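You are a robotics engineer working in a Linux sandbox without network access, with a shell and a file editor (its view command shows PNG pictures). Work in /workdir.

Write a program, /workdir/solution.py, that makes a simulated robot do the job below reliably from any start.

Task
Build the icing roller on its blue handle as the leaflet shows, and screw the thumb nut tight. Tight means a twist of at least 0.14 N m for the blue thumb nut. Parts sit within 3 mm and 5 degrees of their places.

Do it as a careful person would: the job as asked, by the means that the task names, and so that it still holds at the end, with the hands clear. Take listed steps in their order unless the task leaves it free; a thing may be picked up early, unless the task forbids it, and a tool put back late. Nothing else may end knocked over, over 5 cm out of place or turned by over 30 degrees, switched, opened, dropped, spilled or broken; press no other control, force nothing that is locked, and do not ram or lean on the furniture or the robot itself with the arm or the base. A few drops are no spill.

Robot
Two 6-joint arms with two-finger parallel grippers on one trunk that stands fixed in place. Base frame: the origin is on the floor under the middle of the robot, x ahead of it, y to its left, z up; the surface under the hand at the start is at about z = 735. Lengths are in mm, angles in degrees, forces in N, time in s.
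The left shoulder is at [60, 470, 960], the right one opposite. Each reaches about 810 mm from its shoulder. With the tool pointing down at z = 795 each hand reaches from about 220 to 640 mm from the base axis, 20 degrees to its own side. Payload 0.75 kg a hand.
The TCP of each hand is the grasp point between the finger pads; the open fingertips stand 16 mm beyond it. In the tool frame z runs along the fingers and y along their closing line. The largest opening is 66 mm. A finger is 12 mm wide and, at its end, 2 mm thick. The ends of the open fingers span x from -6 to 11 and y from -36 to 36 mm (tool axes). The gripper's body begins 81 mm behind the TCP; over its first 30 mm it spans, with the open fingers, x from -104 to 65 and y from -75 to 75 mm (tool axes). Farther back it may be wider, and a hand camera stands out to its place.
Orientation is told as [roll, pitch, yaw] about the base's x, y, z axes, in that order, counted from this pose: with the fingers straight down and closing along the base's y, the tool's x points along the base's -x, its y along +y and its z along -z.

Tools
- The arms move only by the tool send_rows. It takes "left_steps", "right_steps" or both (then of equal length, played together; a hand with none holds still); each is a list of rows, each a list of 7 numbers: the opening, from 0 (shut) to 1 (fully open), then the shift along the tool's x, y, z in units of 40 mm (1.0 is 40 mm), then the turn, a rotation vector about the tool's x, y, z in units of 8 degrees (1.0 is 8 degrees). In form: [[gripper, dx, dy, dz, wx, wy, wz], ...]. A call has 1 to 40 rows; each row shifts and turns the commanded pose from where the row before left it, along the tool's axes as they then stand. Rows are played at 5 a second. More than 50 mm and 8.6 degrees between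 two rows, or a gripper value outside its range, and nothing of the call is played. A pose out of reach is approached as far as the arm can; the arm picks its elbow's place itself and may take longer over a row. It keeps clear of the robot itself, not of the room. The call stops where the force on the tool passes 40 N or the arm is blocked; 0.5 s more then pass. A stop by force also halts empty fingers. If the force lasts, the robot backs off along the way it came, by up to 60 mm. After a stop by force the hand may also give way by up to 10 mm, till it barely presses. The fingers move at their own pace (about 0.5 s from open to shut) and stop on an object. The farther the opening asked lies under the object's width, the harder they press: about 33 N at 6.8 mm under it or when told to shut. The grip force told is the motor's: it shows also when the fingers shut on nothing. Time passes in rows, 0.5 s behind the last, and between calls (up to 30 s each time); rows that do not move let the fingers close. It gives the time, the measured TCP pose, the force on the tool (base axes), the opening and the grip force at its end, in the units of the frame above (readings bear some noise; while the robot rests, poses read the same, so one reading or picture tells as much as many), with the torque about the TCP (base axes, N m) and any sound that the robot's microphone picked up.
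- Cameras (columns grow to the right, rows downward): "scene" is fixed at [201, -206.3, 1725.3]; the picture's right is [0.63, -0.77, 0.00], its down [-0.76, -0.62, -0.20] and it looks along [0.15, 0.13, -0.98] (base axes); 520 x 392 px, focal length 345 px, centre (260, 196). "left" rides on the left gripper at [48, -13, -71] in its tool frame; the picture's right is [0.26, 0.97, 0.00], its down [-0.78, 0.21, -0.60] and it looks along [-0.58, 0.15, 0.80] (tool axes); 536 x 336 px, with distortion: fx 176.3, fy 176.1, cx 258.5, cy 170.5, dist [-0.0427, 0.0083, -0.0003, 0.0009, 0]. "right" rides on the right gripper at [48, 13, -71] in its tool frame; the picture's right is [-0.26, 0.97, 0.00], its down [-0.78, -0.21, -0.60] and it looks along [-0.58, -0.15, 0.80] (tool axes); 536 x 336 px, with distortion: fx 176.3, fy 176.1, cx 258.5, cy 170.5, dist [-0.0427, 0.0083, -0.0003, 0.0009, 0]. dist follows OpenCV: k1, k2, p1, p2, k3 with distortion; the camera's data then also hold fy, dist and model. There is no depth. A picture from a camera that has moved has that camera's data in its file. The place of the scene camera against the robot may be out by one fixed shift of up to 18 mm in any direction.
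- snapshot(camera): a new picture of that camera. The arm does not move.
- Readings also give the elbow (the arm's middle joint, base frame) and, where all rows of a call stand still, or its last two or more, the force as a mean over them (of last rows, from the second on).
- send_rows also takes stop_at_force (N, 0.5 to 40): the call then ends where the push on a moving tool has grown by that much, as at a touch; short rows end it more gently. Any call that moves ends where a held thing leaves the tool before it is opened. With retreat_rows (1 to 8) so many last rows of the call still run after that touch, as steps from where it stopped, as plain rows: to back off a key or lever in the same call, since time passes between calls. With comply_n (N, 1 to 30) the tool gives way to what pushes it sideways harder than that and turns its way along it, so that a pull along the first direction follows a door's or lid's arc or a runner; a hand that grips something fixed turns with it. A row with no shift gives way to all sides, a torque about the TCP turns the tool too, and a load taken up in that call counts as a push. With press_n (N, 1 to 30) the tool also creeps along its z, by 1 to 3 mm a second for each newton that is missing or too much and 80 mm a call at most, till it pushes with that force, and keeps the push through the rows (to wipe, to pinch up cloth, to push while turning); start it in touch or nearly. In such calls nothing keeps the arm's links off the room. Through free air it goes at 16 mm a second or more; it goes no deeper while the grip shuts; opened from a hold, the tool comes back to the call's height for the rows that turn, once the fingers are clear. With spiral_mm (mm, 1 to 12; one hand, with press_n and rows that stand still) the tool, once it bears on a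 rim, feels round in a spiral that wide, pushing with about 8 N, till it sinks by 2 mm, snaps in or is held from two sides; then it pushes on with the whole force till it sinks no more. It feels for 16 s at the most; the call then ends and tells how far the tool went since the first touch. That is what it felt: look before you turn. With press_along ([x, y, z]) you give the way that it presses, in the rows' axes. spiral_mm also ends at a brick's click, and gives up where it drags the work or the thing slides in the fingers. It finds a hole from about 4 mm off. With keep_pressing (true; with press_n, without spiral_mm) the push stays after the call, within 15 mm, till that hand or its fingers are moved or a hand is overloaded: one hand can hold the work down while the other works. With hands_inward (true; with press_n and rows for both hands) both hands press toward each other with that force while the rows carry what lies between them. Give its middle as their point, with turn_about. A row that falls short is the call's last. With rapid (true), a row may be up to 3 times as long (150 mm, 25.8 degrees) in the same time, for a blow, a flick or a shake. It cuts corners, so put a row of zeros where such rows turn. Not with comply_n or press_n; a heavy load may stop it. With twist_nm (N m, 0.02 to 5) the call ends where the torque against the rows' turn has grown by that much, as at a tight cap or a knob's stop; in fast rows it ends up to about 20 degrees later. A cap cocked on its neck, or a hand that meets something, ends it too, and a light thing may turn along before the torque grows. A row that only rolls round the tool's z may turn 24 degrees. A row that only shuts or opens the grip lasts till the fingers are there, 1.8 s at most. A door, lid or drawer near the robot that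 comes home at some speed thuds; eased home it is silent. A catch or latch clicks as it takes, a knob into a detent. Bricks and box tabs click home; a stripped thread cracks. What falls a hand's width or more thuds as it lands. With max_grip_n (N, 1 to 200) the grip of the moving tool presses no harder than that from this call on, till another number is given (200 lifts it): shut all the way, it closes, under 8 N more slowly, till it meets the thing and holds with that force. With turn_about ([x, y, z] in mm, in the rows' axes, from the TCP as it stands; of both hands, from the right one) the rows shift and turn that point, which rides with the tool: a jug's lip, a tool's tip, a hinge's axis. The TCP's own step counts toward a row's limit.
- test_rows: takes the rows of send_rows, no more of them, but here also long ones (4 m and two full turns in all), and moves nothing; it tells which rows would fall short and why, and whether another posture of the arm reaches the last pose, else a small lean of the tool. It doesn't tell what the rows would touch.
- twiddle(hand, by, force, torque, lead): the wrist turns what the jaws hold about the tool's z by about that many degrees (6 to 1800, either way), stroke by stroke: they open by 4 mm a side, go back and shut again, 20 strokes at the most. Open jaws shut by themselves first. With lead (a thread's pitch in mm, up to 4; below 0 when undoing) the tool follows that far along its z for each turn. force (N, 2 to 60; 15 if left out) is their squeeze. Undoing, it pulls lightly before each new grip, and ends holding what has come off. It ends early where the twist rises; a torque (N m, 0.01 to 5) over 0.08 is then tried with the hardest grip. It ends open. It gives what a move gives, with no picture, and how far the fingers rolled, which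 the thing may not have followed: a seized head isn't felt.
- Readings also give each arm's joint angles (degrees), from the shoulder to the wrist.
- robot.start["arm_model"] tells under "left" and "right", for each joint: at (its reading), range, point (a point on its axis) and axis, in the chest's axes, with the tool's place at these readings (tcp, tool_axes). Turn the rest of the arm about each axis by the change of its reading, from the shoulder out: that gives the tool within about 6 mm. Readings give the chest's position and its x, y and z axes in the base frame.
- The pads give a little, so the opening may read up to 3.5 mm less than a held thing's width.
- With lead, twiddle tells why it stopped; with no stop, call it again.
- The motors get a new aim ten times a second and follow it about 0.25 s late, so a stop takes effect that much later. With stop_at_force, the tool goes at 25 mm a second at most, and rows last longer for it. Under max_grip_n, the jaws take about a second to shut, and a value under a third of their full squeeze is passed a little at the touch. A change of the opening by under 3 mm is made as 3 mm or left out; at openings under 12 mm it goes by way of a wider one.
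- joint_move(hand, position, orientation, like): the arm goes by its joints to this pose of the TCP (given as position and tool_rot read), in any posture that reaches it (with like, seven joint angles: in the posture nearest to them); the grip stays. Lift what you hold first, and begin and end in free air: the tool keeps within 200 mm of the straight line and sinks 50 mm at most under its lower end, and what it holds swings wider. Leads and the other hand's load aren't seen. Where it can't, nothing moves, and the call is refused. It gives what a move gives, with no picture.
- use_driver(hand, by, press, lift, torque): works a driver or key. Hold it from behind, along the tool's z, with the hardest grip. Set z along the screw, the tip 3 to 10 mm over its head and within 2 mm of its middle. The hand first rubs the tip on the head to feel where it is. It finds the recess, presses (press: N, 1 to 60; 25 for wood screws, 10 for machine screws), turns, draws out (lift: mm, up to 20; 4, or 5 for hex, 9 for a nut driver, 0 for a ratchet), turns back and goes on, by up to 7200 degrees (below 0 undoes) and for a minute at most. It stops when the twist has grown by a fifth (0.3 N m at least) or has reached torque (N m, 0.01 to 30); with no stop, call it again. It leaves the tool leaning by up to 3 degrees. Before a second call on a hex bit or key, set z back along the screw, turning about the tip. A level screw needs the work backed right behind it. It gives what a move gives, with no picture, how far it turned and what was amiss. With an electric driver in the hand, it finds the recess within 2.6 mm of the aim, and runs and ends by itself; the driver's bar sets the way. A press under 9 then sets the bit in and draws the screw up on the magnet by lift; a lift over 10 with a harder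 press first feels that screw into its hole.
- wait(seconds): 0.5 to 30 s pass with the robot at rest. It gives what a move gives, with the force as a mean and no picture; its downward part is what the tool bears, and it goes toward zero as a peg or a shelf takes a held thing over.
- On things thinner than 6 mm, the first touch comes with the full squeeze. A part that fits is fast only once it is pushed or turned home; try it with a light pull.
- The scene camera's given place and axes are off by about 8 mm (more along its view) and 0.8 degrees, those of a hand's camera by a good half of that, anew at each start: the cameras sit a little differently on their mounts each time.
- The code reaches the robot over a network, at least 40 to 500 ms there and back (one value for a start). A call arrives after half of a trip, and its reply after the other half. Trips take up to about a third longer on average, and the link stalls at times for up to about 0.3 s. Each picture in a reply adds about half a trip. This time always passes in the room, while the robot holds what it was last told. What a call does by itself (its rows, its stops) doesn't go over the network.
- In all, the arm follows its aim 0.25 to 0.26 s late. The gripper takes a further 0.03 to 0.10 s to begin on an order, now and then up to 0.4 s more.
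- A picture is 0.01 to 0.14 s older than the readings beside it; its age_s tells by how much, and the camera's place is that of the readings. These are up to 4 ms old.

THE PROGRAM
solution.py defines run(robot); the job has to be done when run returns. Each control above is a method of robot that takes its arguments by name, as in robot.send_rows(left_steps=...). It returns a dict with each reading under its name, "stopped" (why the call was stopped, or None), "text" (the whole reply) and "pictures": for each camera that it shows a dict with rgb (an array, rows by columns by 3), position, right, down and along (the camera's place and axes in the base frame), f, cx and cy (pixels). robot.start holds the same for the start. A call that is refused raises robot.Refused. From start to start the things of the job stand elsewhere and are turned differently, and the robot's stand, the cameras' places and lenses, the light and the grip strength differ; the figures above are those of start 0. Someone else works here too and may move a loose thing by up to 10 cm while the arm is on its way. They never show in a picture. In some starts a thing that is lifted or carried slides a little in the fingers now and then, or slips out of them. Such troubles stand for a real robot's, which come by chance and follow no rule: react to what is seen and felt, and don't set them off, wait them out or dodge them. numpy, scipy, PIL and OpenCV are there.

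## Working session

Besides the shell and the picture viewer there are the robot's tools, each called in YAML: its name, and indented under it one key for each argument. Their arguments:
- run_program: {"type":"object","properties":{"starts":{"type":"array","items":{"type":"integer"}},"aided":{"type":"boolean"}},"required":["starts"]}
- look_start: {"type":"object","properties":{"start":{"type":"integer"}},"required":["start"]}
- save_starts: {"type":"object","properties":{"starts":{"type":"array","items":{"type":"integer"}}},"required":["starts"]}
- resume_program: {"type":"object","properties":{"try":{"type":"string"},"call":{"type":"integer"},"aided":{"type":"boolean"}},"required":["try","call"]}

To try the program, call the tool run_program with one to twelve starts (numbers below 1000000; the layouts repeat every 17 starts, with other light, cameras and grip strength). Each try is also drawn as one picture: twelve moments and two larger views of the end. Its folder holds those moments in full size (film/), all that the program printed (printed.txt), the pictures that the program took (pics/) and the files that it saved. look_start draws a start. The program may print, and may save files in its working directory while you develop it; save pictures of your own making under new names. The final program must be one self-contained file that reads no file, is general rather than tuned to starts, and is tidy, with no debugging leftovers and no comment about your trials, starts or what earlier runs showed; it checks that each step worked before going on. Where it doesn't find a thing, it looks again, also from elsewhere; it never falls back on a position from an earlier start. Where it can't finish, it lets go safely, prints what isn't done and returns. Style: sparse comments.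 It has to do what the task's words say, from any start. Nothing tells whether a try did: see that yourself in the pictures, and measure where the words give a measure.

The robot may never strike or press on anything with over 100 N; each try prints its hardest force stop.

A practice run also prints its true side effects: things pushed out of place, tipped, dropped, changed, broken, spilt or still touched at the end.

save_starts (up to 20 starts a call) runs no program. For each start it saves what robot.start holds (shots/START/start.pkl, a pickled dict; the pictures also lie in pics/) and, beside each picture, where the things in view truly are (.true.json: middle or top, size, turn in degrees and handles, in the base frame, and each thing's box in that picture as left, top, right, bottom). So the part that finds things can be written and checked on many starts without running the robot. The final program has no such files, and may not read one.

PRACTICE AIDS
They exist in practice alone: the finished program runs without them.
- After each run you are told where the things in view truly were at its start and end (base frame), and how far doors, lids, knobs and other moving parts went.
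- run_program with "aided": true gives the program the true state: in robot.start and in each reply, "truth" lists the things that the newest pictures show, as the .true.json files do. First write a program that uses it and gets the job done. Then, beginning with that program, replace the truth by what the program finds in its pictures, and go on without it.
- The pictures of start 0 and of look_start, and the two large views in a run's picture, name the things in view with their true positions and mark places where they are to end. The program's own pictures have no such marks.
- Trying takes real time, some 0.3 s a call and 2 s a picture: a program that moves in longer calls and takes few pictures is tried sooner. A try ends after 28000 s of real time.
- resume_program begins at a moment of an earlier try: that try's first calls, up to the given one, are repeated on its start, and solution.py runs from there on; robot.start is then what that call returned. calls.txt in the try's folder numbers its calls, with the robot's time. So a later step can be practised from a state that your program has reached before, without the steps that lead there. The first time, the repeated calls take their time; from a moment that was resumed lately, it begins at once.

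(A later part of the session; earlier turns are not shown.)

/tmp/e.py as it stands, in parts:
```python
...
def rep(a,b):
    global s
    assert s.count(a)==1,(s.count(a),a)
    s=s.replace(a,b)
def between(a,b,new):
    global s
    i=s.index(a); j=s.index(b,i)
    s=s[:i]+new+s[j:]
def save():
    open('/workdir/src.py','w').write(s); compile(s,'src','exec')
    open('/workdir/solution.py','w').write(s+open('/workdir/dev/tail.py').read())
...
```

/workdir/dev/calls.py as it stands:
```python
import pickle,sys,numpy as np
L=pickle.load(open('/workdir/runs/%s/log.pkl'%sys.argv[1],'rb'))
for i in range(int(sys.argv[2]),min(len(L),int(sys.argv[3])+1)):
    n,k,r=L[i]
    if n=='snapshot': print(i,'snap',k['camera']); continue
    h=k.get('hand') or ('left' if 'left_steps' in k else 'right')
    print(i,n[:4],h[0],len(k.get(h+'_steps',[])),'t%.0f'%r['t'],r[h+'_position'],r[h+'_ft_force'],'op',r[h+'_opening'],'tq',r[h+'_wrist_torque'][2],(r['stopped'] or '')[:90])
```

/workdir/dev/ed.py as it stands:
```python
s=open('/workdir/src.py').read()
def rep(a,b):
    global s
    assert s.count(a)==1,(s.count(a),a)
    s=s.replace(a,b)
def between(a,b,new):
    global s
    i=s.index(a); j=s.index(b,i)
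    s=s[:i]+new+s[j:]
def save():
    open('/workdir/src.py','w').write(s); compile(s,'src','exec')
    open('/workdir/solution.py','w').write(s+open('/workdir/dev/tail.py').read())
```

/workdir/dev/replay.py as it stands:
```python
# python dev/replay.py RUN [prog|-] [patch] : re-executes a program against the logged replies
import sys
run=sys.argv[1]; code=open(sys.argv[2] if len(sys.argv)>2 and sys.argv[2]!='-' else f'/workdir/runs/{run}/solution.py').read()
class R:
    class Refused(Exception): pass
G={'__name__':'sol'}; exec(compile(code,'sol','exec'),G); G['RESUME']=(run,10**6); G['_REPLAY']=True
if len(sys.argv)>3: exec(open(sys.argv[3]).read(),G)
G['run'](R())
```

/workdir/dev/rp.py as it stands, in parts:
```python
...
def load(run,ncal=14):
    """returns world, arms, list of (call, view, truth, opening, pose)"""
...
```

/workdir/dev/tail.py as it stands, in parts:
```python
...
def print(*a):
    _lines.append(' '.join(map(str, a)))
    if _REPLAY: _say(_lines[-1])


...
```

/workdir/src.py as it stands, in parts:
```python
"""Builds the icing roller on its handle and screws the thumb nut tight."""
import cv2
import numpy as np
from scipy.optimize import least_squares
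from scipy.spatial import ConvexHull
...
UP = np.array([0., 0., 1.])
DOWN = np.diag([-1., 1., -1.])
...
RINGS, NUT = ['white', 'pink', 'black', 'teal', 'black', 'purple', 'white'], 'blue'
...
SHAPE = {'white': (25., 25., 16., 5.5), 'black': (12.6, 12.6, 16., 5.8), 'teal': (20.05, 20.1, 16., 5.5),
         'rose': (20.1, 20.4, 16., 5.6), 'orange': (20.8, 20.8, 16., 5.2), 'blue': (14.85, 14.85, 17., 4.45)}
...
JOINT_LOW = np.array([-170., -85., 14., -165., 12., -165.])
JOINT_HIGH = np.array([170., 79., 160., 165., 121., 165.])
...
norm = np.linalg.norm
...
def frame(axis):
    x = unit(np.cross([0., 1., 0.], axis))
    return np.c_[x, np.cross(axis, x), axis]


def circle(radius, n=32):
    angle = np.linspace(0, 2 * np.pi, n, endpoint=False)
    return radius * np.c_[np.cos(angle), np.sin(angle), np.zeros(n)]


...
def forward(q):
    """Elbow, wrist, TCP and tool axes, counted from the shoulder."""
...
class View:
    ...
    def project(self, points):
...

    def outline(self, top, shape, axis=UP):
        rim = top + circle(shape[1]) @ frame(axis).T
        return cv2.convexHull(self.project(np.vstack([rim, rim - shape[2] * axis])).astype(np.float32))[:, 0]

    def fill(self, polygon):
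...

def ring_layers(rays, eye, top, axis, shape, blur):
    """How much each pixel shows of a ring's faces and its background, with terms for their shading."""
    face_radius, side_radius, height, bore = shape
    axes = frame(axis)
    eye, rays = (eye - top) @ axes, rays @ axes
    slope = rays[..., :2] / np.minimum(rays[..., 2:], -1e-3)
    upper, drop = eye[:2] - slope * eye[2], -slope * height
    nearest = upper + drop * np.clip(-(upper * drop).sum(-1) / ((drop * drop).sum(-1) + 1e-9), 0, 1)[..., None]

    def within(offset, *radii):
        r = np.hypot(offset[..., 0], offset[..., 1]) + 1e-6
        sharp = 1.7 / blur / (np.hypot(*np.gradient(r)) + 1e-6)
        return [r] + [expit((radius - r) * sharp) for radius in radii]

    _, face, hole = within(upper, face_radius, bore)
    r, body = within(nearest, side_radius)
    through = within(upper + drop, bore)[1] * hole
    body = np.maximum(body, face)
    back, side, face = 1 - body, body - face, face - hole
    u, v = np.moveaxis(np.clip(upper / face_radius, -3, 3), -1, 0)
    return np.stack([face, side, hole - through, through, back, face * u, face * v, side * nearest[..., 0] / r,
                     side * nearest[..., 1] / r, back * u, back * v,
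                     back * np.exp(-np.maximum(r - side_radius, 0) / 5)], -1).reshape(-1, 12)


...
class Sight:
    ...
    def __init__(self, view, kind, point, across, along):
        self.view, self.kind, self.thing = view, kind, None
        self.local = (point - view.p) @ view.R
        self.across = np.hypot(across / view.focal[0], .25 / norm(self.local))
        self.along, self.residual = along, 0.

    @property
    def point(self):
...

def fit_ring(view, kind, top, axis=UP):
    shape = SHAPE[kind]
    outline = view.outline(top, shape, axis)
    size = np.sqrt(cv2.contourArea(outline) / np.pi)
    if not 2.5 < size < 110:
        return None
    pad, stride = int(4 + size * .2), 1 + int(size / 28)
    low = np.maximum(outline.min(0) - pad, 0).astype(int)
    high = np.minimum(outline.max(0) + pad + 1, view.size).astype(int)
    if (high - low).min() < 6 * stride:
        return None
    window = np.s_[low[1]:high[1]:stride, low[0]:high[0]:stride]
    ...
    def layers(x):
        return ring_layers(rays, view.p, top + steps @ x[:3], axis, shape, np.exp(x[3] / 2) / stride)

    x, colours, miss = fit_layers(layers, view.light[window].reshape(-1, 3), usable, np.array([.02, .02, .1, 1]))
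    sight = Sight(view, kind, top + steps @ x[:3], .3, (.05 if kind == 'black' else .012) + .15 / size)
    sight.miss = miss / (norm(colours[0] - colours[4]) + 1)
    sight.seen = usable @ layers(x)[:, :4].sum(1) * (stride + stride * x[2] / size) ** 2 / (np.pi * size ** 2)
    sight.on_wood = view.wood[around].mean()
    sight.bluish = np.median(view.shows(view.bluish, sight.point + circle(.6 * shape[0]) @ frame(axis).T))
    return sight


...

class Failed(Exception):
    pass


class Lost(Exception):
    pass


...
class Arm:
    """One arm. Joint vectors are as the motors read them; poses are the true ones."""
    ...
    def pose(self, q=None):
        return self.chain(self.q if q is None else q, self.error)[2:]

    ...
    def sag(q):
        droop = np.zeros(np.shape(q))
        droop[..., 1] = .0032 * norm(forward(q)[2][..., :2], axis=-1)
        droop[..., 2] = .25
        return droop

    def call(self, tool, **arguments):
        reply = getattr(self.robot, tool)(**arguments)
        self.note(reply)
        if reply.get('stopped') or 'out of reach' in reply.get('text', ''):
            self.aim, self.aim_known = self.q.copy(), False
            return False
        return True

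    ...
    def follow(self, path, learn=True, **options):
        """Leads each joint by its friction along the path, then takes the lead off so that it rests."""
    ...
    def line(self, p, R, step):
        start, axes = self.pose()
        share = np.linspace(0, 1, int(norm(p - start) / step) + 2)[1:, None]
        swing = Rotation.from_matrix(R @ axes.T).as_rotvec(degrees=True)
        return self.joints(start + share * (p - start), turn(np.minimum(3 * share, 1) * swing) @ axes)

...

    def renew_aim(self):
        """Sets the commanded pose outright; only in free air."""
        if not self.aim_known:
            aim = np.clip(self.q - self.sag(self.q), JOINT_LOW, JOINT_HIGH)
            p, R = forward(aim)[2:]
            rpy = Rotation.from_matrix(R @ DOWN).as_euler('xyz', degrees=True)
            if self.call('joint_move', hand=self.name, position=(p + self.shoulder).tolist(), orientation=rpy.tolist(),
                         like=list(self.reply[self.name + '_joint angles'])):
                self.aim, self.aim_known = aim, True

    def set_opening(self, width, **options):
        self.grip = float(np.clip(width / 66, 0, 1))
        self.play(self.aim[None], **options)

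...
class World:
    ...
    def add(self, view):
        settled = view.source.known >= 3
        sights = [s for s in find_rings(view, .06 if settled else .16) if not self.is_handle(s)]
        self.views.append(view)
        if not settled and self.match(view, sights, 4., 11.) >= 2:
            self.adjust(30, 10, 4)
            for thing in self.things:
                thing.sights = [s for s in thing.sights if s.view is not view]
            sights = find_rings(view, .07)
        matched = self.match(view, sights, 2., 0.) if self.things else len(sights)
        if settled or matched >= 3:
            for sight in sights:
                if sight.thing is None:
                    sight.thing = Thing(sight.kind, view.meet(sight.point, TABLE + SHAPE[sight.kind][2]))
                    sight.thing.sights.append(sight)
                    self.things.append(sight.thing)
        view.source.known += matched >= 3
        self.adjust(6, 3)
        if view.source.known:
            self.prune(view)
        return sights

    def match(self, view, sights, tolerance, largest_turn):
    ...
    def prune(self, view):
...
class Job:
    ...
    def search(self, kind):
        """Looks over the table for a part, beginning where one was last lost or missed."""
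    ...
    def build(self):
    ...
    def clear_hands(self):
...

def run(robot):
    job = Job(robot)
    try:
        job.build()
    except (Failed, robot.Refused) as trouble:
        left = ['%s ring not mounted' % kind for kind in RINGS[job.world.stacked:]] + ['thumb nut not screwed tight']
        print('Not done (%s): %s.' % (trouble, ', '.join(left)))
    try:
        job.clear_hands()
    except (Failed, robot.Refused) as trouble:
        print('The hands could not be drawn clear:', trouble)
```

```bash
cd /workdir; python - <<'E'
import glob,re,numpy as np
for d in sorted(glob.glob('runs/01[2-9]_start*')+glob.glob('runs/02*_start*')):
    try: T=open(d+'/trace.txt').read().split('\n')
    except Exception: continue
    out=[];last=None;moved=0;lost=0
    for l in T:
        m=re.search(r'pick (\w+).*True held \[([^\]]*)\]',l)
        if m: last=(m[1],np.array(m[2].split(),float))
        if re.search(r'pick.*False',l): moved+=1
        if 'Starting' in l: lost+=1
        m=re.search(r'line_up.*held \[([^\]]*)\]',l)
        if m and last:
            dd=np.array(m[1].split(),float)-last[1]
            if np.linalg.norm(dd)>2.5: out.append('%s%s'%(last[0][:3],np.round(dd[[0,2]],1)))
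            last=None
    print(d[5:],'missed',moved,'lost',lost,' '.join(out))
E
```

```text
013_start0 missed 0 lost 0 
013_start10 missed 0 lost 0 
013_start12 missed 0 lost 0 
013_start3 missed 0 lost 0 
013_start6 missed 0 lost 0 
014_start1 missed 0 lost 0 
014_start12 missed 0 lost 0 
014_start2 missed 0 lost 0 
014_start4 missed 0 lost 0 whi[-3.7 -1.4]
014_start5 missed 0 lost 0 
014_start6 missed 0 lost 0 whi[-0.4  7.2] pin[-2.5  2. ]
015_start11 missed 2 lost 0 whi[-0.4  2.9]
015_start4 missed 1 lost 0 pur[-1.9 -3. ]
015_start5 missed 1 lost 0 pin[-1.8  6.7] bla[-1.9 -2.8]
015_start7 missed 0 lost 0 pur[-0.6  3.7]
015_start8 missed 0 lost 0 
015_start9 missed 0 lost 0 pur[ 1.4 -2.2]
016_start13 missed 2 lost 0 
016_start14 missed 1 lost 0 
016_start15 missed 1 lost 0 
016_start16 missed 1 lost 0 pur[-2.4 -1.8]
016_start22 missed 1 lost 0 
016_start25 missed 0 lost 0 
017_start13 missed 0 lost 0 
017_start17 missed 1 lost 0 
017_start18 missed 0 lost 0 
017_start19 missed 0 lost 0 
017_start20 missed 2 lost 0 
017_start21 missed 0 lost 0 bla[0.4 3.1]
018_start26 missed 0 lost 1 
018_start27 missed 1 lost 0 bla[ 0.7 -2.4]
018_start28 missed 1 lost 0 
018_start29 missed 0 lost 3 bla[ 3.1 -5.3]
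018_start30 missed 0 lost 1 
018_start38 missed 1 lost 3 
019_start57 missed 0 lost 0 
019_start58 missed 0 lost 0 
019_start59 missed 1 lost 0 tea[-2.5 -2.1]
019_start60 missed 0 lost 0 
019_start61 missed 1 lost 0 
019_start62 missed 0 lost 0 pin[-3.2 -0.6]
020_start63 missed 0 lost 0 
020_start64 missed 1 lost 0 pin[-2.7  1.2]
020_start65 missed 0 lost 0 
020_start66 missed 0 lost 0 
020_start67 missed 0 lost 0 
020_start68 missed 0 lost 0 
```

```bash
cd /workdir; cat dev/cover.py; python - <<'E'
import pickle,glob,numpy as np
for d in sorted(glob.glob('runs/01[4-9]_start*')+glob.glob('runs/02*_start*')):
    try: L=pickle.load(open(d+'/log.pkl','rb'))
    except Exception: continue
    if '018_start29' in d or '018_start3' in d: continue
    seen={}; hand=[]
    H=None
    for i,(n,k,r) in enumerate(L):
        for h in('left','right'):
            if h+'_position' in r and r[h+'_position'][2]<775: hand.append(np.array(r[h+'_position'][:2]))
        T=r.get('truth') or []
        for t in T:
            c=np.array(t['centre'])
            if 'handle' in t['name']: H=c
            if c[2]>760 and 'leaflet' not in t['name'] and 'bottle' not in t['name']: continue
            key=t['name']; old=seen.setdefault(key,[])
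            if old and min(np.linalg.norm(c-o) for o in old)>8:
                if not any(np.linalg.norm(c[:2]-p)<25 for p in hand) and not (key in('white guide ring','black spacer','nozzle cover','piping nozzle') and len(old)<(2 if 'ring' in key or 'spacer' in key else 3)):
                    o=min(old,key=lambda o:np.linalg.norm(c-o))
                    print(d[5:],'call',i,key,o[:2].round(),'->',c[:2].round(),'by %.0f'%np.linalg.norm(c-o),'to rod %.0f'%np.linalg.norm((c-H)[:2]))
                old.append(c)
            elif not old: old.append(c)
E
```

```text
import pickle,sys,numpy as np
exec(open('/workdir/src.py').read())
st=pickle.load(open('/workdir/dev/state13.pkl','rb'))
class R: start=st['start']
j=Job(R); w=j.world
for s,e in zip(w.sources,st['err']): s.error=e
w.rod=Thing('collar',st['rod']); w.unknown=st['unknown']; w.bare=st['bare']; j.builder=j.arms[0]; w.stacked=int(sys.argv[1]); kind=sys.argv[2]
print('rod',st['rod'])
for x in range(700,420,-20):
    row=''
    for y in range(120,-240,-20):
        part=Thing(kind,np.array([x,y,751.]))
        if norm((part.top-w.rod.top)[:2])<32+EDGES[kind][1]: row+='  #'; continue
        pl=j.plan_pick(part,kind)
        row+='  .' if pl is None else '%s%2d'%(' ' if pl[1] is j.builder else 'L',np.degrees(np.arccos(-pl[3][2,2]))+.5)
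    print(x,row,flush=True)
015_start11 call 147 black spacer [ 373. -163.] -> [ 380. -109.] by 54 to rod 117
015_start11 call 148 black spacer [ 380. -109.] -> [382. -95.] by 14 to rod 121
015_start4 call 134 teal zigzag ring [290. 197.] -> [254. 249.] by 63 to rod 150
015_start5 call 111 pink pearl ring [ 317. -242.] -> [ 299. -183.] by 62 to rod 194
015_start5 call 112 pink pearl ring [ 299. -183.] -> [ 288. -154.] by 31 to rod 202
016_start13 call 66 pink pearl ring [ 623. -104.] -> [634. -52.] by 53 to rod 174
016_start14 call 84 black spacer [296. 113.] -> [374. 123.] by 79 to rod 273
016_start15 call 104 black spacer [334. -23.] -> [315.  27.] by 53 to rod 192
016_start16 call 73 pink pearl ring [340. -59.] -> [316.  -7.] by 57 to rod 189
016_start16 call 74 pink pearl ring [316.  -7.] -> [300.  23.] by 34 to rod 223
016_start22 call 129 teal zigzag ring [ 397. -309.] -> [ 379. -258.] by 54 to rod 155
016_start22 call 130 teal zigzag ring [ 379. -258.] -> [ 375. -249.] by 10 to rod 152
017_start17 call 103 black spacer [ 340. -383.] -> [ 283. -356.] by 63 to rod 259
017_start20 call 62 pink pearl ring [594. -63.] -> [576.  15.] by 80 to rod 214
018_start27 call 312 white guide ring [ 445. -447.] -> [ 520. -479.] by 82 to rod 330
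018_start28 call 109 black spacer [520. -28.] -> [481.  18.] by 60 to rod 168
019_start59 call 32 white guide ring [297. 278.] -> [247. 340.] by 80 to rod 217
019_start59 call 33 white guide ring [247. 340.] -> [236. 354.] by 18 to rod 234
019_start61 call 155 black spacer [338. -22.] -> [402.  -7.] by 66 to rod 168
020_start64 call 32 white guide ring [359. -20.] -> [289.  11.] by 77 to rod 258
```

```bash
cd /workdir; cat dev/ed.py - > /tmp/e.py <<'E'
rep("""    def outline(self, top, shape, axis=UP):
        rim = top + circle(shape[1]) @ frame(axis).T
        return cv2.convexHull(self.project(np.vstack([rim, rim - shape[2] * axis])).astype(np.float32))[:, 0]
""","""    def outline(self, top, shape):
        rim = top + circle(shape[1])
        return cv2.convexHull(self.project(np.vstack([rim, rim - shape[2] * UP])).astype(np.float32))[:, 0]
""")
rep("""def ring_layers(rays, eye, top, axis, shape, blur):
""","""def ring_layers(rays, eye, shape, blur):
""")
rep("""    axes = frame(axis)
    eye, rays = (eye - top) @ axes, rays @ axes
""","")
rep("""def fit_ring(view, kind, top, axis=UP):
    shape = SHAPE[kind]
    outline = view.outline(top, shape, axis)
""","""def fit_ring(view, kind, top):
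    shape = SHAPE[kind]
    outline = view.outline(top, shape)
""")
rep("ring_layers(rays, view.p, top + steps @ x[:3], axis, shape, np.exp(x[3] / 2) / stride)","ring_layers(rays, view.p - (top + steps @ x[:3]), shape, np.exp(x[3] / 2) / stride)")
rep("sight.point + circle(.6 * shape[0]) @ frame(axis).T))","sight.point + circle(.6 * shape[0])))")
rep("""        self.along, self.residual = along, 0.
""","""        self.along, self.residual = along, 0.
        self.miss, self.seen, self.on_wood, self.bluish = 0., 1., 1., 0.
""")
rep("""            self.prune(view)
        return sights
""","""            self.prune(view)
""")
between("    def renew_aim(self):","    def set_opening(",'''    def renew_aim(self):
        """Sets the commanded pose outright; only in free air."""
        if self.aim_known:
            return
        aim = np.clip(self.q - self.sag(self.q), JOINT_LOW, JOINT_HIGH)
        p, R = forward(aim)[2:]
        rpy = Rotation.from_matrix(R @ DOWN).as_euler('xyz', degrees=True)
        with suppress(self.robot.Refused):
            if self.call('joint_move', hand=self.name, position=(p + self.shoulder).tolist(), orientation=rpy.tolist(),
                         like=list(self.reply[self.name + '_joint angles'])):
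                self.aim, self.aim_known = aim, True

''')
rep('''import cv2
import numpy as np
''','''from contextlib import suppress

import cv2
import numpy as np
''')
rep('''class Failed(Exception):
    pass


class Lost(Exception):
    pass
''','''class Failed(Exception):
    """The job cannot go on."""


class Lost(Exception):
    """A part has left the hand; its step starts again."""
''')
between("def run(robot):","\n    try:\n        job.clear_hands()",'''def run(robot):
    job = Job(robot)
    troubles = (Failed, robot.Refused, ValueError, cv2.error)
    try:
        job.build()
    except troubles as trouble:
        left = ['%s ring not mounted' % kind for kind in RINGS[job.world.stacked:]] + ['thumb nut not screwed tight']
        print('Not done (%s): %s.' % (trouble, ', '.join(left)))''')
rep("""        job.clear_hands()
    except (Failed, robot.Refused) as trouble:""","""        job.clear_hands()
    except troubles as trouble:""")
save()
E
python /tmp/e.py; awk 'length>120{print FILENAME": "FNR": "length}' src.py; tail -16 src.py; (OMP_NUM_THREADS=1 timeout 500 python dev/replay.py 020_start64 solution.py > /tmp/a.txt; diff /tmp/a.txt runs/020_start64/trace.txt | head) ; python - <<'E'
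import ast,re
s=open('/workdir/src.py').read(); t=ast.parse(s)
names=set()
for n in ast.walk(t):
    if isinstance(n,(ast.FunctionDef,ast.ClassDef)): names.add(n.name)
    if isinstance(n,ast.Name) and isinstance(n.ctx,ast.Store): names.add(n.id)
    if isinstance(n,ast.Attribute) and isinstance(n.ctx,ast.Store): names.add(n.attr)
    if isinstance(n,ast.arg): names.add(n.arg)
print([n for n in names if len(re.findall(r'\b'+n+r'\b',s))<2])
for f in ast.walk(t):
    if isinstance(f,ast.FunctionDef):
        st={n.id for n in ast.walk(f) if isinstance(n,ast.Name) and isinstance(n.ctx,ast.Store)}|{a.arg for a in f.args.args}
        ld={n.id for n in ast.walk(f) if isinstance(n,ast.Name) and isinstance(n.ctx,ast.Load)}
        if st-ld-{'_','self'}: print(f.name,st-ld-{'_'})
E
```

```text
        for arm in self.arms:
            self.park(arm)


def run(robot):
    job = Job(robot)
    troubles = (Failed, robot.Refused, ValueError, cv2.error)
    try:
        job.build()
    except troubles as trouble:
        left = ['%s ring not mounted' % kind for kind in RINGS[job.world.stacked:]] + ['thumb nut not screwed tight']
        print('Not done (%s): %s.' % (trouble, ', '.join(left)))
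    try:
        job.clear_hands()
    except troubles as trouble:
        print('The hands could not be drawn clear:', trouble)
['run']
```

```bash
cd /workdir; tail -14 runs/020_start63/trace.txt | cut -c1-120; cat > /tmp/inj.py <<'E'

RESUME = ('020_start63', CALL)
_so, _n = Arm.set_opening, [0]


def set_opening(self, width, **k):
    if k.get('max_grip_n'):
        _n[0] += 1
        if _n[0] in (2, 5):
            p, R = self.pose()
            self.follow(self.line(p + (14 if _n[0] == 2 else -9) * R[:, 0], R, 5))
            print('  SHOVED')
    return _so(self, width, **k)


Arm.set_opening = set_opening
E
c=$(grep "on_stack blue" runs/020_start63/trace.txt | awk '{print $1}'); echo $c; sed "s/CALL/$c/" /tmp/inj.py | cat src.py dev/tail.py - > solution.py
```

```text
 207 t 362 line_up (0, 0) held [ 2.3 -0.1 12.5] lean 1.1 op 48.8 [-1.1 -0.2  4.3] true off [-1.  0.  5.]
 218 t 377 on_stack white True
 224 t 388 pick blue right [302.5 -16.6] True held [ 2.1 -0.  12.8] lean -0.1 op 29.8
 233 t 403 line_up (0, 0) held [ 1.5 -0.2 12.9] lean -0.1 op 29.8 [-0.1 -0.2  3.7] true off [1. 0. 4.]
 243 t 428 on_stack blue True
 244 t 428 nut_height 949.6 tq -0.02 q6 -146
 250 t 444 nut_height 948.3 tq 0.01 q6 -145
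 256 t 458 nut_height 947.3 tq -0.05 q6 -145
 262 t 473 nut_height 946.0 tq 0.00 q6 -144
 268 t 487 nut_height 945.1 tq -0.01 q6 -145
 275 t 502 nut_height 944.3 tq -0.05 q6 -145
 282 t 527 nut_height 943.2 tq -0.02 q6 -145
 291 t 543 nut_height 941.7 tq 0.05 q6 -15
The roller is built; the thumb nut bore 0.33 N m.
243
```

resume_program:
  try: "020_start63"
  call: 243
  aided: true

```text
start 63: the program ran to its end; ended at 598 s after 65 calls; force stops 0; side effects: none; picture: runs/021_start63/film.png
truly, at the start (base frame, mm): white guide ring middle [336.0, -401.0, 743.0], turned -141.0 degrees; pink pearl ring middle [229.0, -18.0, 743.0], turned 8.0 degrees; black spacer middle [423.0, -75.0, 743.0], turned 139.0 degrees; teal zigzag ring middle [458.0, -373.0, 743.0], turned -79.0 degrees; black spacer middle [314.0, -143.0, 743.0], turned 26.0 degrees; purple wave ring middle [382.0, -240.0, 743.0], turned 45.0 degrees; white guide ring middle [461.0, 22.0, 743.0], turned 145.0 degrees; blue thumb nut middle [302.0, -17.0, 743.0], turned -29.0 degrees; roller handle middle [390.0, -150.0, 842.0], turned -90.0 degrees; nozzle cover middle [385.0, 207.0, 751.0], turned -90.0 degrees; nozzle cover middle [320.0, 207.0, 751.0], turned -90.0 degrees; nozzle cover middle [450.0, 207.0, 751.0], turned -90.0 degrees; yellow screw ring middle [370.0, 273.0, 743.0], turned -90.0 degrees; teal screw ring middle [300.0, 273.0, 743.0], turned -90.0 degrees; pink screw ring middle [440.0, 273.0, 743.0], turned -90.0 degrees; roller leaflet middle [691.0, -65.0, 868.0], turned -91.0 degrees
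truly, at the end (base frame, mm): white guide ring middle [390.0, -150.0, 923.0], turned -119.0 degrees; pink pearl ring middle [390.0, -150.0, 844.0], turned -126.0 degrees; black spacer middle [390.0, -150.0, 892.0], turned 125.0 degrees; teal zigzag ring middle [390.0, -150.0, 876.0], turned -55.0 degrees; black spacer middle [390.0, -150.0, 860.0], turned 63.0 degrees; purple wave ring middle [390.0, -150.0, 907.0], turned -161.0 degrees; white guide ring middle [390.0, -150.0, 828.0], turned 132.0 degrees; blue thumb nut middle [390.0, -150.0, 942.0], turned 106.0 degrees; piping nozzle middle [320.0, 340.0, 752.0], turned -90.0 degrees; bottle caddy middle [390.0, 485.0, 756.0], turned -90.0 degrees; piping nozzle middle [385.0, 340.0, 752.0], turned -90.0 degrees; teal screw ring middle [300.0, 273.0, 743.0], turned -90.0 degrees; yellow screw ring middle [370.0, 273.0, 743.0], turned -90.0 degrees; piping nozzle middle [450.0, 340.0, 752.0], turned -90.0 degrees; pink icing bottle middle [300.0, 655.0, 786.0], turned -95.0 degrees; nozzle cover middle [320.0, 207.0, 751.0], turned -90.0 degrees
The roller is built; the thumb nut bore 0.30 N m. | cpu 52 s
```

```bash
cd /workdir; tail -18 runs/021_start63/trace.txt | cut -c1-150; python dev/calls.py 021_start63 250 264;  python dev/calls.py 021_start63 272 284
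```

```text
 218 t 377 on_stack white True
 224 t 388 pick blue right [302.5 -16.6] True held [ 2.1 -0.  12.8] lean -0.1 op 29.8
 233 t 403 line_up (0, 0) held [ 1.5 -0.2 12.9] lean -0.1 op 29.8 [-0.1 -0.2  3.7] true off [1. 0. 4.]
 243 t 428 on_stack blue True
 244 t 428 nut_height 948.7 tq -0.02 q6 -146
 251 t 474 nut_height 948.0 tq -0.06 q6 -145
  SHOVED
Taking the nut anew: the thumb nut is not between the fingers
 258 t 482 on_stack blue True
 259 t 482 nut_height 948.2 tq 0.01 q6 -146
 266 t 499 nut_height 947.2 tq -0.06 q6 -144
 272 t 513 nut_height 946.3 tq -0.02 q6 -144
  SHOVED
 279 t 532 nut_height 945.0 tq -0.06 q6 -145
 288 t 550 nut_height 944.1 tq -0.04 q6 -144
 296 t 575 nut_height 943.2 tq 0.00 q6 -145
 305 t 591 nut_height 941.9 tq 0.01 q6 -32
The roller is built; the thumb nut bore 0.30 N m.
250 send r 16 t474 [389.7, -149.8, 959.9] [1.5, -0.1, -1.7] op 47.8 tq -0.06 
251 snap right
252 send r 3 t476 [390.6, -149.6, 960.2] [-3.1, -3.1, -3.1] op 47.8 tq -0.01 
253 send r 5 t477 [403.6, -148.7, 960.9] [3.1, 2.0, 0.0] op 47.8 tq 0.0 
254 send r 1 t478 [406.9, -150.2, 961.8] [-2.4, -5.2, -5.5] op 0.0 tq -0.01 
255 send r 1 t480 [405.1, -148.4, 961.6] [3.9, 1.4, 0.7] op 54.0 tq 0.01 
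256 send r 4 t481 [404.9, -149.1, 989.7] [0.0, -0.4, -0.6] op 54.0 tq 0.02 
257 send r 3 t482 [398.7, -149.2, 987.7] [-7.6, -6.7, -5.9] op 66.0 tq 0.01 
258 snap right
259 snap right
260 send r 6 t485 [391.1, -149.4, 960.2] [0.1, -1.4, -2.9] op 66.0 tq 0.0 
261 send r 3 t486 [389.3, -149.4, 960.4] [-2.1, -2.3, -2.6] op 66.0 tq 0.02 
262 send r 1 t487 [389.4, -149.5, 960.5] [-4.5, -4.3, 0.0] op 28.5 tq 0.0 
263 send r 32 t494 [389.7, -149.9, 959.6] [5.3, 4.1, 0.3] op 28.5 tq 0.09 
264 send r 1 t495 [389.3, -149.5, 959.8] [-4.5, -4.2, -3.8] op 47.5 tq 0.01 
272 snap right
273 send r 3 t515 [389.9, -149.6, 958.8] [3.2, 3.7, 0.3] op 48.5 tq 0.02 
274 send r 4 t516 [380.6, -150.1, 959.9] [-0.4, 0.3, -1.1] op 48.5 tq -0.02 
275 send r 1 t517 [380.8, -150.2, 960.0] [-0.8, -1.1, 0.2] op 28.5 tq -0.01 
276 send r 32 t527 [385.5, -153.8, 960.0] [4.0, -0.7, 0.1] op 28.5 tq 0.04 
277 send r 1 t528 [382.6, -151.0, 959.5] [8.3, 7.4, 5.0] op 47.5 tq 0.07 
278 send r 16 t532 [381.5, -150.4, 959.5] [-1.3, -1.3, -1.9] op 47.5 tq -0.06 
279 snap right
280 send r 4 t533 [389.5, -150.9, 956.2] [-0.5, -1.0, -1.4] op 47.5 tq 0.03 
281 send r 3 t534 [389.2, -150.1, 955.8] [-7.8, -6.1, -5.0] op 47.5 tq -0.02 
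282 send r 3 t536 [391.4, -148.8, 959.1] [9.0, 7.8, 4.4] op 47.5 tq 0.01 
283 send r 3 t537 [390.0, -149.5, 956.9] [-0.3, 0.5, 0.5] op 47.5 tq 0.04 
284 send r 1 t538 [390.1, -149.6, 956.9] [-0.9, -1.0, -0.6] op 28.5 tq -0.01 
```

```bash
cd /workdir; cat src.py dev/tail.py - > solution.py <<'E'

RESUME = ('020_start63', 233)
_lu = Job.line_up


def line_up(self, offset, roll=None):
    r = _lu(self, offset, roll)
    if roll is not None:
        raise Failed('injected')
    return r


Job.line_up = line_up
E
```

```text
(no output)
```

resume_program:
  try: "020_start63"
  call: 233
  aided: true

```text
start 63: the program ran to its end; ended at 457 s after 9 calls; force stops 0; side effects: none; picture: runs/022_start63/film.png
truly, at the start (base frame, mm): white guide ring middle [336.0, -401.0, 743.0], turned -141.0 degrees; pink pearl ring middle [229.0, -18.0, 743.0], turned 8.0 degrees; black spacer middle [423.0, -75.0, 743.0], turned 139.0 degrees; teal zigzag ring middle [458.0, -373.0, 743.0], turned -79.0 degrees; black spacer middle [314.0, -143.0, 743.0], turned 26.0 degrees; purple wave ring middle [382.0, -240.0, 743.0], turned 45.0 degrees; white guide ring middle [461.0, 22.0, 743.0], turned 145.0 degrees; blue thumb nut middle [302.0, -17.0, 743.0], turned -29.0 degrees; roller handle middle [390.0, -150.0, 842.0], turned -90.0 degrees; nozzle cover middle [385.0, 207.0, 751.0], turned -90.0 degrees; nozzle cover middle [320.0, 207.0, 751.0], turned -90.0 degrees; nozzle cover middle [450.0, 207.0, 751.0], turned -90.0 degrees; yellow screw ring middle [370.0, 273.0, 743.0], turned -90.0 degrees; teal screw ring middle [300.0, 273.0, 743.0], turned -90.0 degrees; pink screw ring middle [440.0, 273.0, 743.0], turned -90.0 degrees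; roller leaflet middle [691.0, -65.0, 868.0], turned -91.0 degrees
truly, at the end (base frame, mm): white guide ring middle [390.0, -150.0, 923.0], turned -112.0 degrees; pink pearl ring middle [390.0, -150.0, 844.0], turned -123.0 degrees; black spacer middle [390.0, -150.0, 892.0], turned 131.0 degrees; teal zigzag ring middle [390.0, -150.0, 876.0], turned -49.0 degrees; black spacer middle [389.0, -150.0, 860.0], turned 67.0 degrees; purple wave ring middle [390.0, -150.0, 907.0], turned -155.0 degrees; white guide ring middle [390.0, -150.0, 828.0], turned 135.0 degrees; blue thumb nut middle [399.0, -1.0, 743.0], turned -39.0 degrees; piping nozzle middle [320.0, 340.0, 752.0], turned -90.0 degrees; bottle caddy middle [390.0, 485.0, 756.0], turned -90.0 degrees; piping nozzle middle [385.0, 340.0, 752.0], turned -90.0 degrees; teal screw ring middle [300.0, 273.0, 743.0], turned -90.0 degrees; yellow screw ring middle [370.0, 273.0, 743.0], turned -90.0 degrees; piping nozzle middle [450.0, 340.0, 752.0], turned -90.0 degrees; pink icing bottle middle [300.0, 655.0, 786.0], turned -95.0 degrees; nozzle cover middle [320.0, 207.0, 751.0], turned -90.0 degrees
 241 t 449 put_down [400.    0.  743.5] | cpu 56 s
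```

```bash
cd /workdir; cp src.py solution.py; md5sum solution.py; python -c "
import random; random.seed(5)
print([17*random.randrange(10,58000)+k%17 for k in range(36)])"
```

```text
5e9a95a3a412b45c2f060cbb71ee280a  solution.py
[694144, 284751, 826593, 399605, 886095, 769408, 937709, 824490, 726605, 590691, 32480, 936422, 518937, 864684, 277641, 723212, 57952, 174913, 126294, 414377, 522753, 967712, 274878, 424377, 605972, 113772, 639600, 277960, 14784, 814788, 241634, 454900, 311557, 203030, 966603, 853265]
```

run_program:
  starts: [694144,284751,826593,399605,886095,769408]

```text
start 694144: the program ran to its end; ended at 609 s after 321 calls; force stops 0; side effects: none; picture: runs/023_start694144/film.png
truly, at the start (base frame, mm): white guide ring middle [562.0, -77.0, 743.0], turned -29.0 degrees; pink pearl ring middle [332.0, -242.0, 743.0], turned -49.0 degrees; black spacer middle [340.0, -383.0, 743.0], turned 58.0 degrees; teal zigzag ring middle [439.0, -303.0, 743.0], turned 49.0 degrees; black spacer middle [570.0, 122.0, 743.0], turned -139.0 degrees; purple wave ring middle [376.0, 8.0, 743.0], turned -108.0 degrees; white guide ring middle [468.0, 41.0, 743.0], turned 110.0 degrees; blue thumb nut middle [347.0, -127.0, 743.0], turned -16.0 degrees; roller handle middle [440.0, -150.0, 842.0], turned -90.0 degrees; nozzle cover middle [370.0, 207.0, 751.0], turned -90.0 degrees; nozzle cover middle [435.0, 207.0, 751.0], turned -90.0 degrees; nozzle cover middle [500.0, 207.0, 751.0], turned -90.0 degrees; teal screw ring middle [350.0, 273.0, 743.0], turned -90.0 degrees; orange ribbed ring middle [520.0, -270.0, 743.0], turned -90.0 degrees; yellow screw ring middle [420.0, 273.0, 743.0], turned -90.0 degrees;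 pink screw ring middle [490.0, 273.0, 743.0], turned -90.0 degrees
truly, at the end (base frame, mm): white guide ring middle [440.0, -150.0, 828.0], turned -65.0 degrees; pink pearl ring middle [440.0, -150.0, 844.0], turned -41.0 degrees; teal zigzag ring middle [440.0, -150.0, 876.0], turned 62.0 degrees; black spacer middle [440.0, -150.0, 892.0], turned 155.0 degrees; purple wave ring middle [440.0, -150.0, 907.0], turned -140.0 degrees; white guide ring middle [440.0, -150.0, 923.0], turned 89.0 degrees; blue thumb nut middle [440.0, -150.0, 942.0], turned 42.0 degrees; piping nozzle middle [370.0, 340.0, 752.0], turned -90.0 degrees; bottle caddy middle [440.0, 485.0, 756.0], turned -90.0 degrees; piping nozzle middle [435.0, 340.0, 752.0], turned -90.0 degrees; teal screw ring middle [350.0, 273.0, 743.0], turned -90.0 degrees; yellow screw ring middle [420.0, 273.0, 743.0], turned -90.0 degrees; nozzle cover middle [370.0, 207.0, 751.0], turned -90.0 degrees; piping nozzle middle [500.0, 340.0, 752.0], turned -90.0 degrees; nozzle cover middle [435.0, 207.0, 751.0], turned -90.0 degrees; pink screw ring middle [490.0, 273.0, 743.0], turned -90.0 degrees
The roller is built; the thumb nut bore 0.41 N m.

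start 284751: the program ran to its end; ended at 625 s after 302 calls; force stops 0; side effects: none; picture: runs/023_start284751/film.png
truly, at the start (base frame, mm): white guide ring middle [306.0, -230.0, 743.0], turned 2.0 degrees; pink pearl ring middle [548.0, -117.0, 743.0], turned -170.0 degrees; black spacer middle [364.0, -254.0, 743.0], turned 90.0 degrees; teal zigzag ring middle [289.0, -459.0, 743.0], turned 52.0 degrees; black spacer middle [539.0, -198.0, 743.0], turned 120.0 degrees; purple wave ring middle [472.0, -63.0, 743.0], turned 43.0 degrees; white guide ring middle [536.0, 112.0, 743.0], turned -115.0 degrees; blue thumb nut middle [379.0, -374.0, 743.0], turned 97.0 degrees; roller handle middle [390.0, -150.0, 842.0], turned -90.0 degrees; nozzle cover middle [320.0, 207.0, 751.0], turned -90.0 degrees; nozzle cover middle [385.0, 207.0, 751.0], turned -90.0 degrees; orange ribbed ring middle [470.0, -270.0, 743.0], turned -90.0 degrees; nozzle cover middle [450.0, 207.0, 751.0], turned -90.0 degrees; teal screw ring middle [300.0, 273.0, 743.0], turned -90.0 degrees; yellow screw ring middle [370.0, 273.0, 743.0], turned -90.0 degrees; pink screw ring middle [440.0, 273.0, 743.0], turned -90.0 degrees
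truly, at the end (base frame, mm): white guide ring middle [390.0, -150.0, 828.0], turned 36.0 degrees; pink pearl ring middle [390.0, -150.0, 844.0], turned -167.0 degrees; teal zigzag ring middle [390.0, -150.0, 876.0], turned 85.0 degrees; black spacer middle [390.0, -150.0, 892.0], turned 135.0 degrees; purple wave ring middle [390.0, -150.0, 907.0], turned 78.0 degrees; white guide ring middle [390.0, -150.0, 923.0], turned -151.0 degrees; blue thumb nut middle [390.0, -150.0, 942.0], turned -93.0 degrees; yellow screw ring middle [370.0, 273.0, 743.0], turned -90.0 degrees; nozzle cover middle [320.0, 207.0, 751.0], turned -90.0 degrees; pink screw ring middle [440.0, 273.0, 743.0], turned -90.0 degrees; roller handle middle [390.0, -150.0, 842.0], turned -92.0 degrees; nozzle cover middle [385.0, 207.0, 751.0], turned -90.0 degrees; orange ribbed ring middle [470.0, -270.0, 743.0], turned -90.0 degrees; nozzle cover middle [450.0, 207.0, 751.0], turned -90.0 degrees
The roller is built; the thumb nut bore 0.29 N m.

start 826593: the program ran to its end; ended at 607 s after 294 calls; force stops 0; side effects: none; picture: runs/023_start826593/film.png
truly, at the start (base frame, mm): white guide ring middle [495.0, -157.0, 743.0], turned 160.0 degrees; pink pearl ring middle [463.0, 86.0, 743.0], turned -53.0 degrees; black spacer middle [521.0, -21.0, 743.0], turned 172.0 degrees; teal zigzag ring middle [462.0, -345.0, 743.0], turned -116.0 degrees; black spacer middle [325.0, -235.0, 743.0], turned 106.0 degrees; purple wave ring middle [261.0, -216.0, 743.0], turned -125.0 degrees; white guide ring middle [289.0, 127.0, 743.0], turned -20.0 degrees; blue thumb nut middle [460.0, -406.0, 743.0], turned -173.0 degrees; nozzle cover middle [320.0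, 207.0, 751.0], turned -90.0 degrees; nozzle cover middle [385.0, 207.0, 751.0], turned -90.0 degrees; roller handle middle [390.0, -150.0, 842.0], turned -90.0 degrees; nozzle cover middle [450.0, 207.0, 751.0], turned -90.0 degrees; orange ribbed ring middle [470.0, -270.0, 743.0], turned -90.0 degrees; yellow screw ring middle [370.0, 273.0, 743.0], turned -90.0 degrees; teal screw ring middle [300.0, 273.0, 743.0], turned -90.0 degrees; pink screw ring middle [440.0, 273.0, 743.0], turned -90.0 degrees
truly, at the end (base frame, mm): white guide ring middle [390.0, -150.0, 923.0], turned -145.0 degrees; pink pearl ring middle [390.0, -150.0, 844.0], turned -87.0 degrees; black spacer middle [390.0, -150.0, 860.0], turned 129.0 degrees; teal zigzag ring middle [390.0, -150.0, 876.0], turned -130.0 degrees; black spacer middle [390.0, -150.0, 892.0], turned 132.0 degrees; purple wave ring middle [390.0, -150.0, 907.0], turned -79.0 degrees; white guide ring middle [390.0, -150.0, 828.0], turned -54.0 degrees; blue thumb nut middle [390.0, -150.0, 942.0], turned 12.0 degrees; piping nozzle middle [320.0, 340.0, 752.0], turned -90.0 degrees; bottle caddy middle [390.0, 485.0, 756.0], turned -90.0 degrees; piping nozzle middle [385.0, 340.0, 752.0], turned -90.0 degrees; teal screw ring middle [300.0, 273.0, 743.0], turned -90.0 degrees; yellow screw ring middle [370.0, 273.0, 743.0], turned -90.0 degrees; piping nozzle middle [450.0, 340.0, 752.0], turned -90.0 degrees; nozzle cover middle [320.0, 207.0, 751.0], turned -90.0 degrees; pink screw ring middle [440.0, 273.0, 743.0], turned -90.0 degrees
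The roller is built; the thumb nut bore 0.31 N m.

start 399605: the program ran to its end; ended at 632 s after 293 calls; force stops 0; side effects: none; picture: runs/023_start399605/film.png
truly, at the start (base frame, mm): white guide ring middle [403.0, -339.0, 743.0], turned -22.0 degrees; pink pearl ring middle [594.0, -63.0, 743.0], turned -46.0 degrees; black spacer middle [530.0, -56.0, 743.0], turned 47.0 degrees; teal zigzag ring middle [552.0, -203.0, 743.0], turned 120.0 degrees; black spacer middle [260.0, 53.0, 743.0], turned 18.0 degrees; purple wave ring middle [446.0, 16.0, 743.0], turned -78.0 degrees; white guide ring middle [297.0, -79.0, 743.0], turned -134.0 degrees; blue thumb nut middle [384.0, -38.0, 743.0], turned 29.0 degrees; nozzle cover middle [370.0, 207.0, 751.0], turned -90.0 degrees; nozzle cover middle [435.0, 207.0, 751.0], turned -90.0 degrees; roller handle middle [440.0, -150.0, 842.0], turned -90.0 degrees; orange ribbed ring middle [520.0, -270.0, 743.0], turned -90.0 degrees; nozzle cover middle [500.0, 207.0, 751.0], turned -90.0 degrees; teal screw ring middle [350.0, 273.0, 743.0], turned -90.0 degrees; yellow screw ring middle [420.0, 273.0, 743.0], turned -90.0 degrees; piping nozzle middle [370.0, 340.0, 752.0], turned -90.0 degrees
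truly, at the end (base frame, mm): white guide ring middle [440.0, -150.0, 923.0], turned -6.0 degrees; pink pearl ring middle [440.0, -150.0, 844.0], turned -61.0 degrees; black spacer middle [440.0, -150.0, 860.0], turned 83.0 degrees; teal zigzag ring middle [440.0, -150.0, 876.0], turned 126.0 degrees; black spacer middle [440.0, -150.0, 892.0], turned 14.0 degrees; purple wave ring middle [440.0, -150.0, 907.0], turned -93.0 degrees; white guide ring middle [440.0, -150.0, 828.0], turned -159.0 degrees; blue thumb nut middle [440.0, -150.0, 942.0], turned 160.0 degrees; piping nozzle middle [370.0, 340.0, 752.0], turned -90.0 degrees; bottle caddy middle [440.0, 485.0, 756.0], turned -90.0 degrees; piping nozzle middle [435.0, 340.0, 752.0], turned -90.0 degrees; teal screw ring middle [350.0, 273.0, 743.0], turned -90.0 degrees; pink icing bottle middle [350.0, 655.0, 786.0], turned -95.0 degrees; yellow screw ring middle [420.0, 273.0, 743.0], turned -90.0 degrees; nozzle cover middle [370.0, 207.0, 751.0], turned -90.0 degrees; piping nozzle middle [500.0, 340.0, 752.0], turned -90.0 degrees
The roller is built; the thumb nut bore 0.30 N m.

start 886095: the program ran to its end; ended at 593 s after 302 calls; force stops 0; side effects: none; picture: runs/023_start886095/film.png
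truly, at the start (base frame, mm): white guide ring middle [550.0, 25.0, 743.0], turned -110.0 degrees; pink pearl ring middle [498.0, 231.0, 743.0], turned 23.0 degrees; black spacer middle [593.0, -60.0, 743.0], turned 130.0 degrees; teal zigzag ring middle [290.0, 197.0, 743.0], turned 180.0 degrees; black spacer middle [332.0, 351.0, 743.0], turned -166.0 degrees; purple wave ring middle [399.0, -54.0, 743.0], turned 168.0 degrees; white guide ring middle [236.0, 40.0, 743.0], turned -60.0 degrees; blue thumb nut middle [452.0, 99.0, 743.0], turned 142.0 degrees; roller handle middle [382.0, 170.0, 842.0], turned -45.0 degrees; orange ribbed ring middle [523.0, 141.0, 743.0], turned -45.0 degrees; nozzle cover middle [172.0, 465.0, 751.0], turned -45.0 degrees; roller leaflet middle [694.0, 318.0, 868.0], turned -42.0 degrees
truly, at the end (base frame, mm): white guide ring middle [382.0, 169.0, 828.0], turned -96.0 degrees; pink pearl ring middle [382.0, 169.0, 844.0], turned 6.0 degrees; teal zigzag ring middle [382.0, 169.0, 876.0], turned -56.0 degrees; white guide ring middle [382.0, 169.0, 923.0], turned 54.0 degrees; blue thumb nut middle [382.0, 170.0, 942.0], turned -100.0 degrees; roller handle middle [382.0, 170.0, 842.0], turned -48.0 degrees
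The roller is built; the thumb nut bore 0.45 N m.

start 769408: the program ran to its end; ended at 616 s after 322 calls; force stops 0; side effects: none; picture: runs/023_start769408/film.png
truly, at the start (base frame, mm): white guide ring middle [324.0, -10.0, 743.0], turned 1.0 degrees; pink pearl ring middle [555.0, 92.0, 743.0], turned -110.0 degrees; black spacer middle [590.0, -161.0, 743.0], turned 10.0 degrees; teal zigzag ring middle [397.0, -309.0, 743.0], turned -84.0 degrees; black spacer middle [415.0, -80.0, 743.0], turned 100.0 degrees; purple wave ring middle [517.0, -50.0, 743.0], turned 132.0 degrees; white guide ring middle [406.0, 15.0, 743.0], turned -67.0 degrees; blue thumb nut middle [348.0, -125.0, 743.0], turned 121.0 degrees; nozzle cover middle [420.0, 207.0, 751.0], turned -90.0 degrees; nozzle cover middle [485.0, 207.0, 751.0], turned -90.0 degrees; roller handle middle [490.0, -150.0, 842.0], turned -90.0 degrees; teal screw ring middle [400.0, 273.0, 743.0], turned -90.0 degrees; yellow screw ring middle [470.0, 273.0, 743.0], turned -90.0 degrees; nozzle cover middle [550.0, 207.0, 751.0], turned -90.0 degrees; piping nozzle middle [420.0, 340.0, 752.0], turned -90.0 degrees; pink screw ring middle [540.0, 273.0, 743.0], turned -90.0 degrees
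truly, at the end (base frame, mm): white guide ring middle [490.0, -150.0, 923.0], turned -28.0 degrees; pink pearl ring middle [490.0, -150.0, 844.0], turned -138.0 degrees; black spacer middle [490.0, -150.0, 860.0], turned 12.0 degrees; black spacer middle [490.0, -150.0, 892.0], turned 33.0 degrees; purple wave ring middle [490.0, -150.0, 907.0], turned 113.0 degrees; white guide ring middle [490.0, -150.0, 828.0], turned -84.0 degrees; blue thumb nut middle [490.0, -150.0, 942.0], turned 65.0 degrees; piping nozzle middle [420.0, 340.0, 752.0], turned -90.0 degrees; teal screw ring middle [400.0, 273.0, 743.0], turned -90.0 degrees; bottle caddy middle [490.0, 485.0, 756.0], turned -90.0 degrees; piping nozzle middle [485.0, 340.0, 752.0], turned -90.0 degrees; pink icing bottle middle [400.0, 655.0, 786.0], turned -95.0 degrees; yellow screw ring middle [470.0, 273.0, 743.0], turned -90.0 degrees; nozzle cover middle [420.0, 207.0, 751.0], turned -90.0 degrees; piping nozzle middle [550.0, 340.0, 752.0], turned -90.0 degrees; nozzle cover middle [485.0, 207.0, 751.0], turned -90.0 degrees
The roller is built; the thumb nut bore 0.32 N m.
```

View /workdir/runs/023_start886095/film.png

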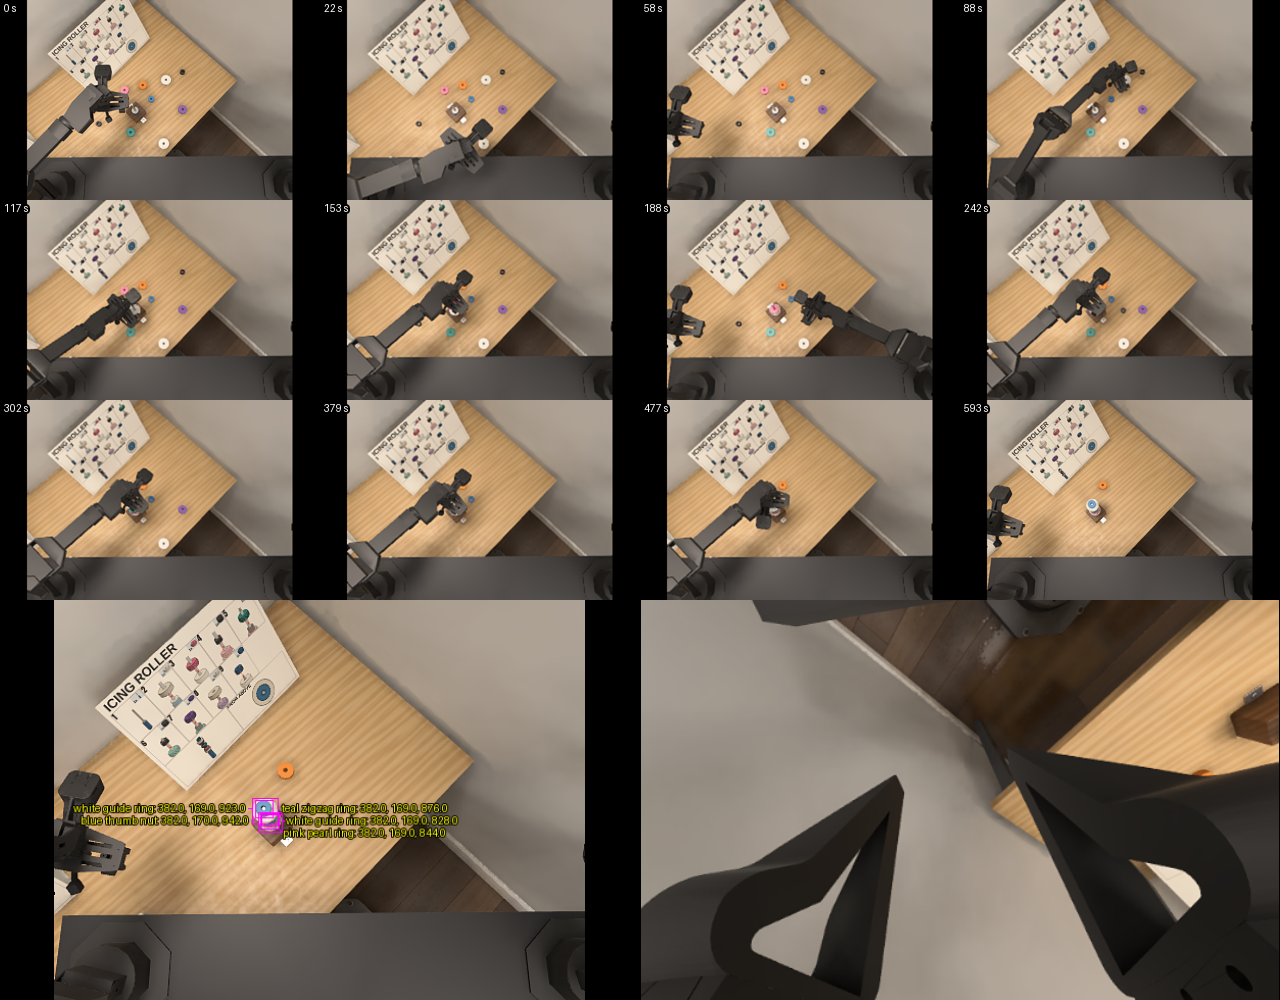

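```bash
cd /workdir; cat runs/023_*/printed.txt; ls view | head -40; ls runs/023_start886095/film
```

```text
The roller is built; the thumb nut bore 0.29 N m.
The roller is built; the thumb nut bore 0.30 N m.
The roller is built; the thumb nut bore 0.41 N m.
The roller is built; the thumb nut bore 0.32 N m.
The roller is built; the thumb nut bore 0.31 N m.
The roller is built; the thumb nut bore 0.45 N m.
a.png
b.png
b_015_start11.png
b_015_start4.png
b_015_start5.png
b_015_start7.png
b_015_start8.png
b_015_start9.png
b_016_start13.png
b_016_start14.png
b_016_start15.png
b_016_start16.png
b_016_start22.png
b_016_start25.png
b_017_start13.png
b_017_start17.png
b_017_start18.png
b_017_start19.png
b_017_start20.png
b_017_start21.png
bare.png
c.png
ly_015_start4_1.png
ly_015_start5_1.png
ly_015_start5_2.png
ly_015_start9_1.png
ly_015_start9_2.png
ly_015_start9_3.png
m.png
00_0s.png
01_22s.png
02_58s.png
03_88s.png
04_117s.png
05_153s.png
06_188s.png
07_242s.png
08_302s.png
09_379s.png
10_477s.png
11_593s.png
```

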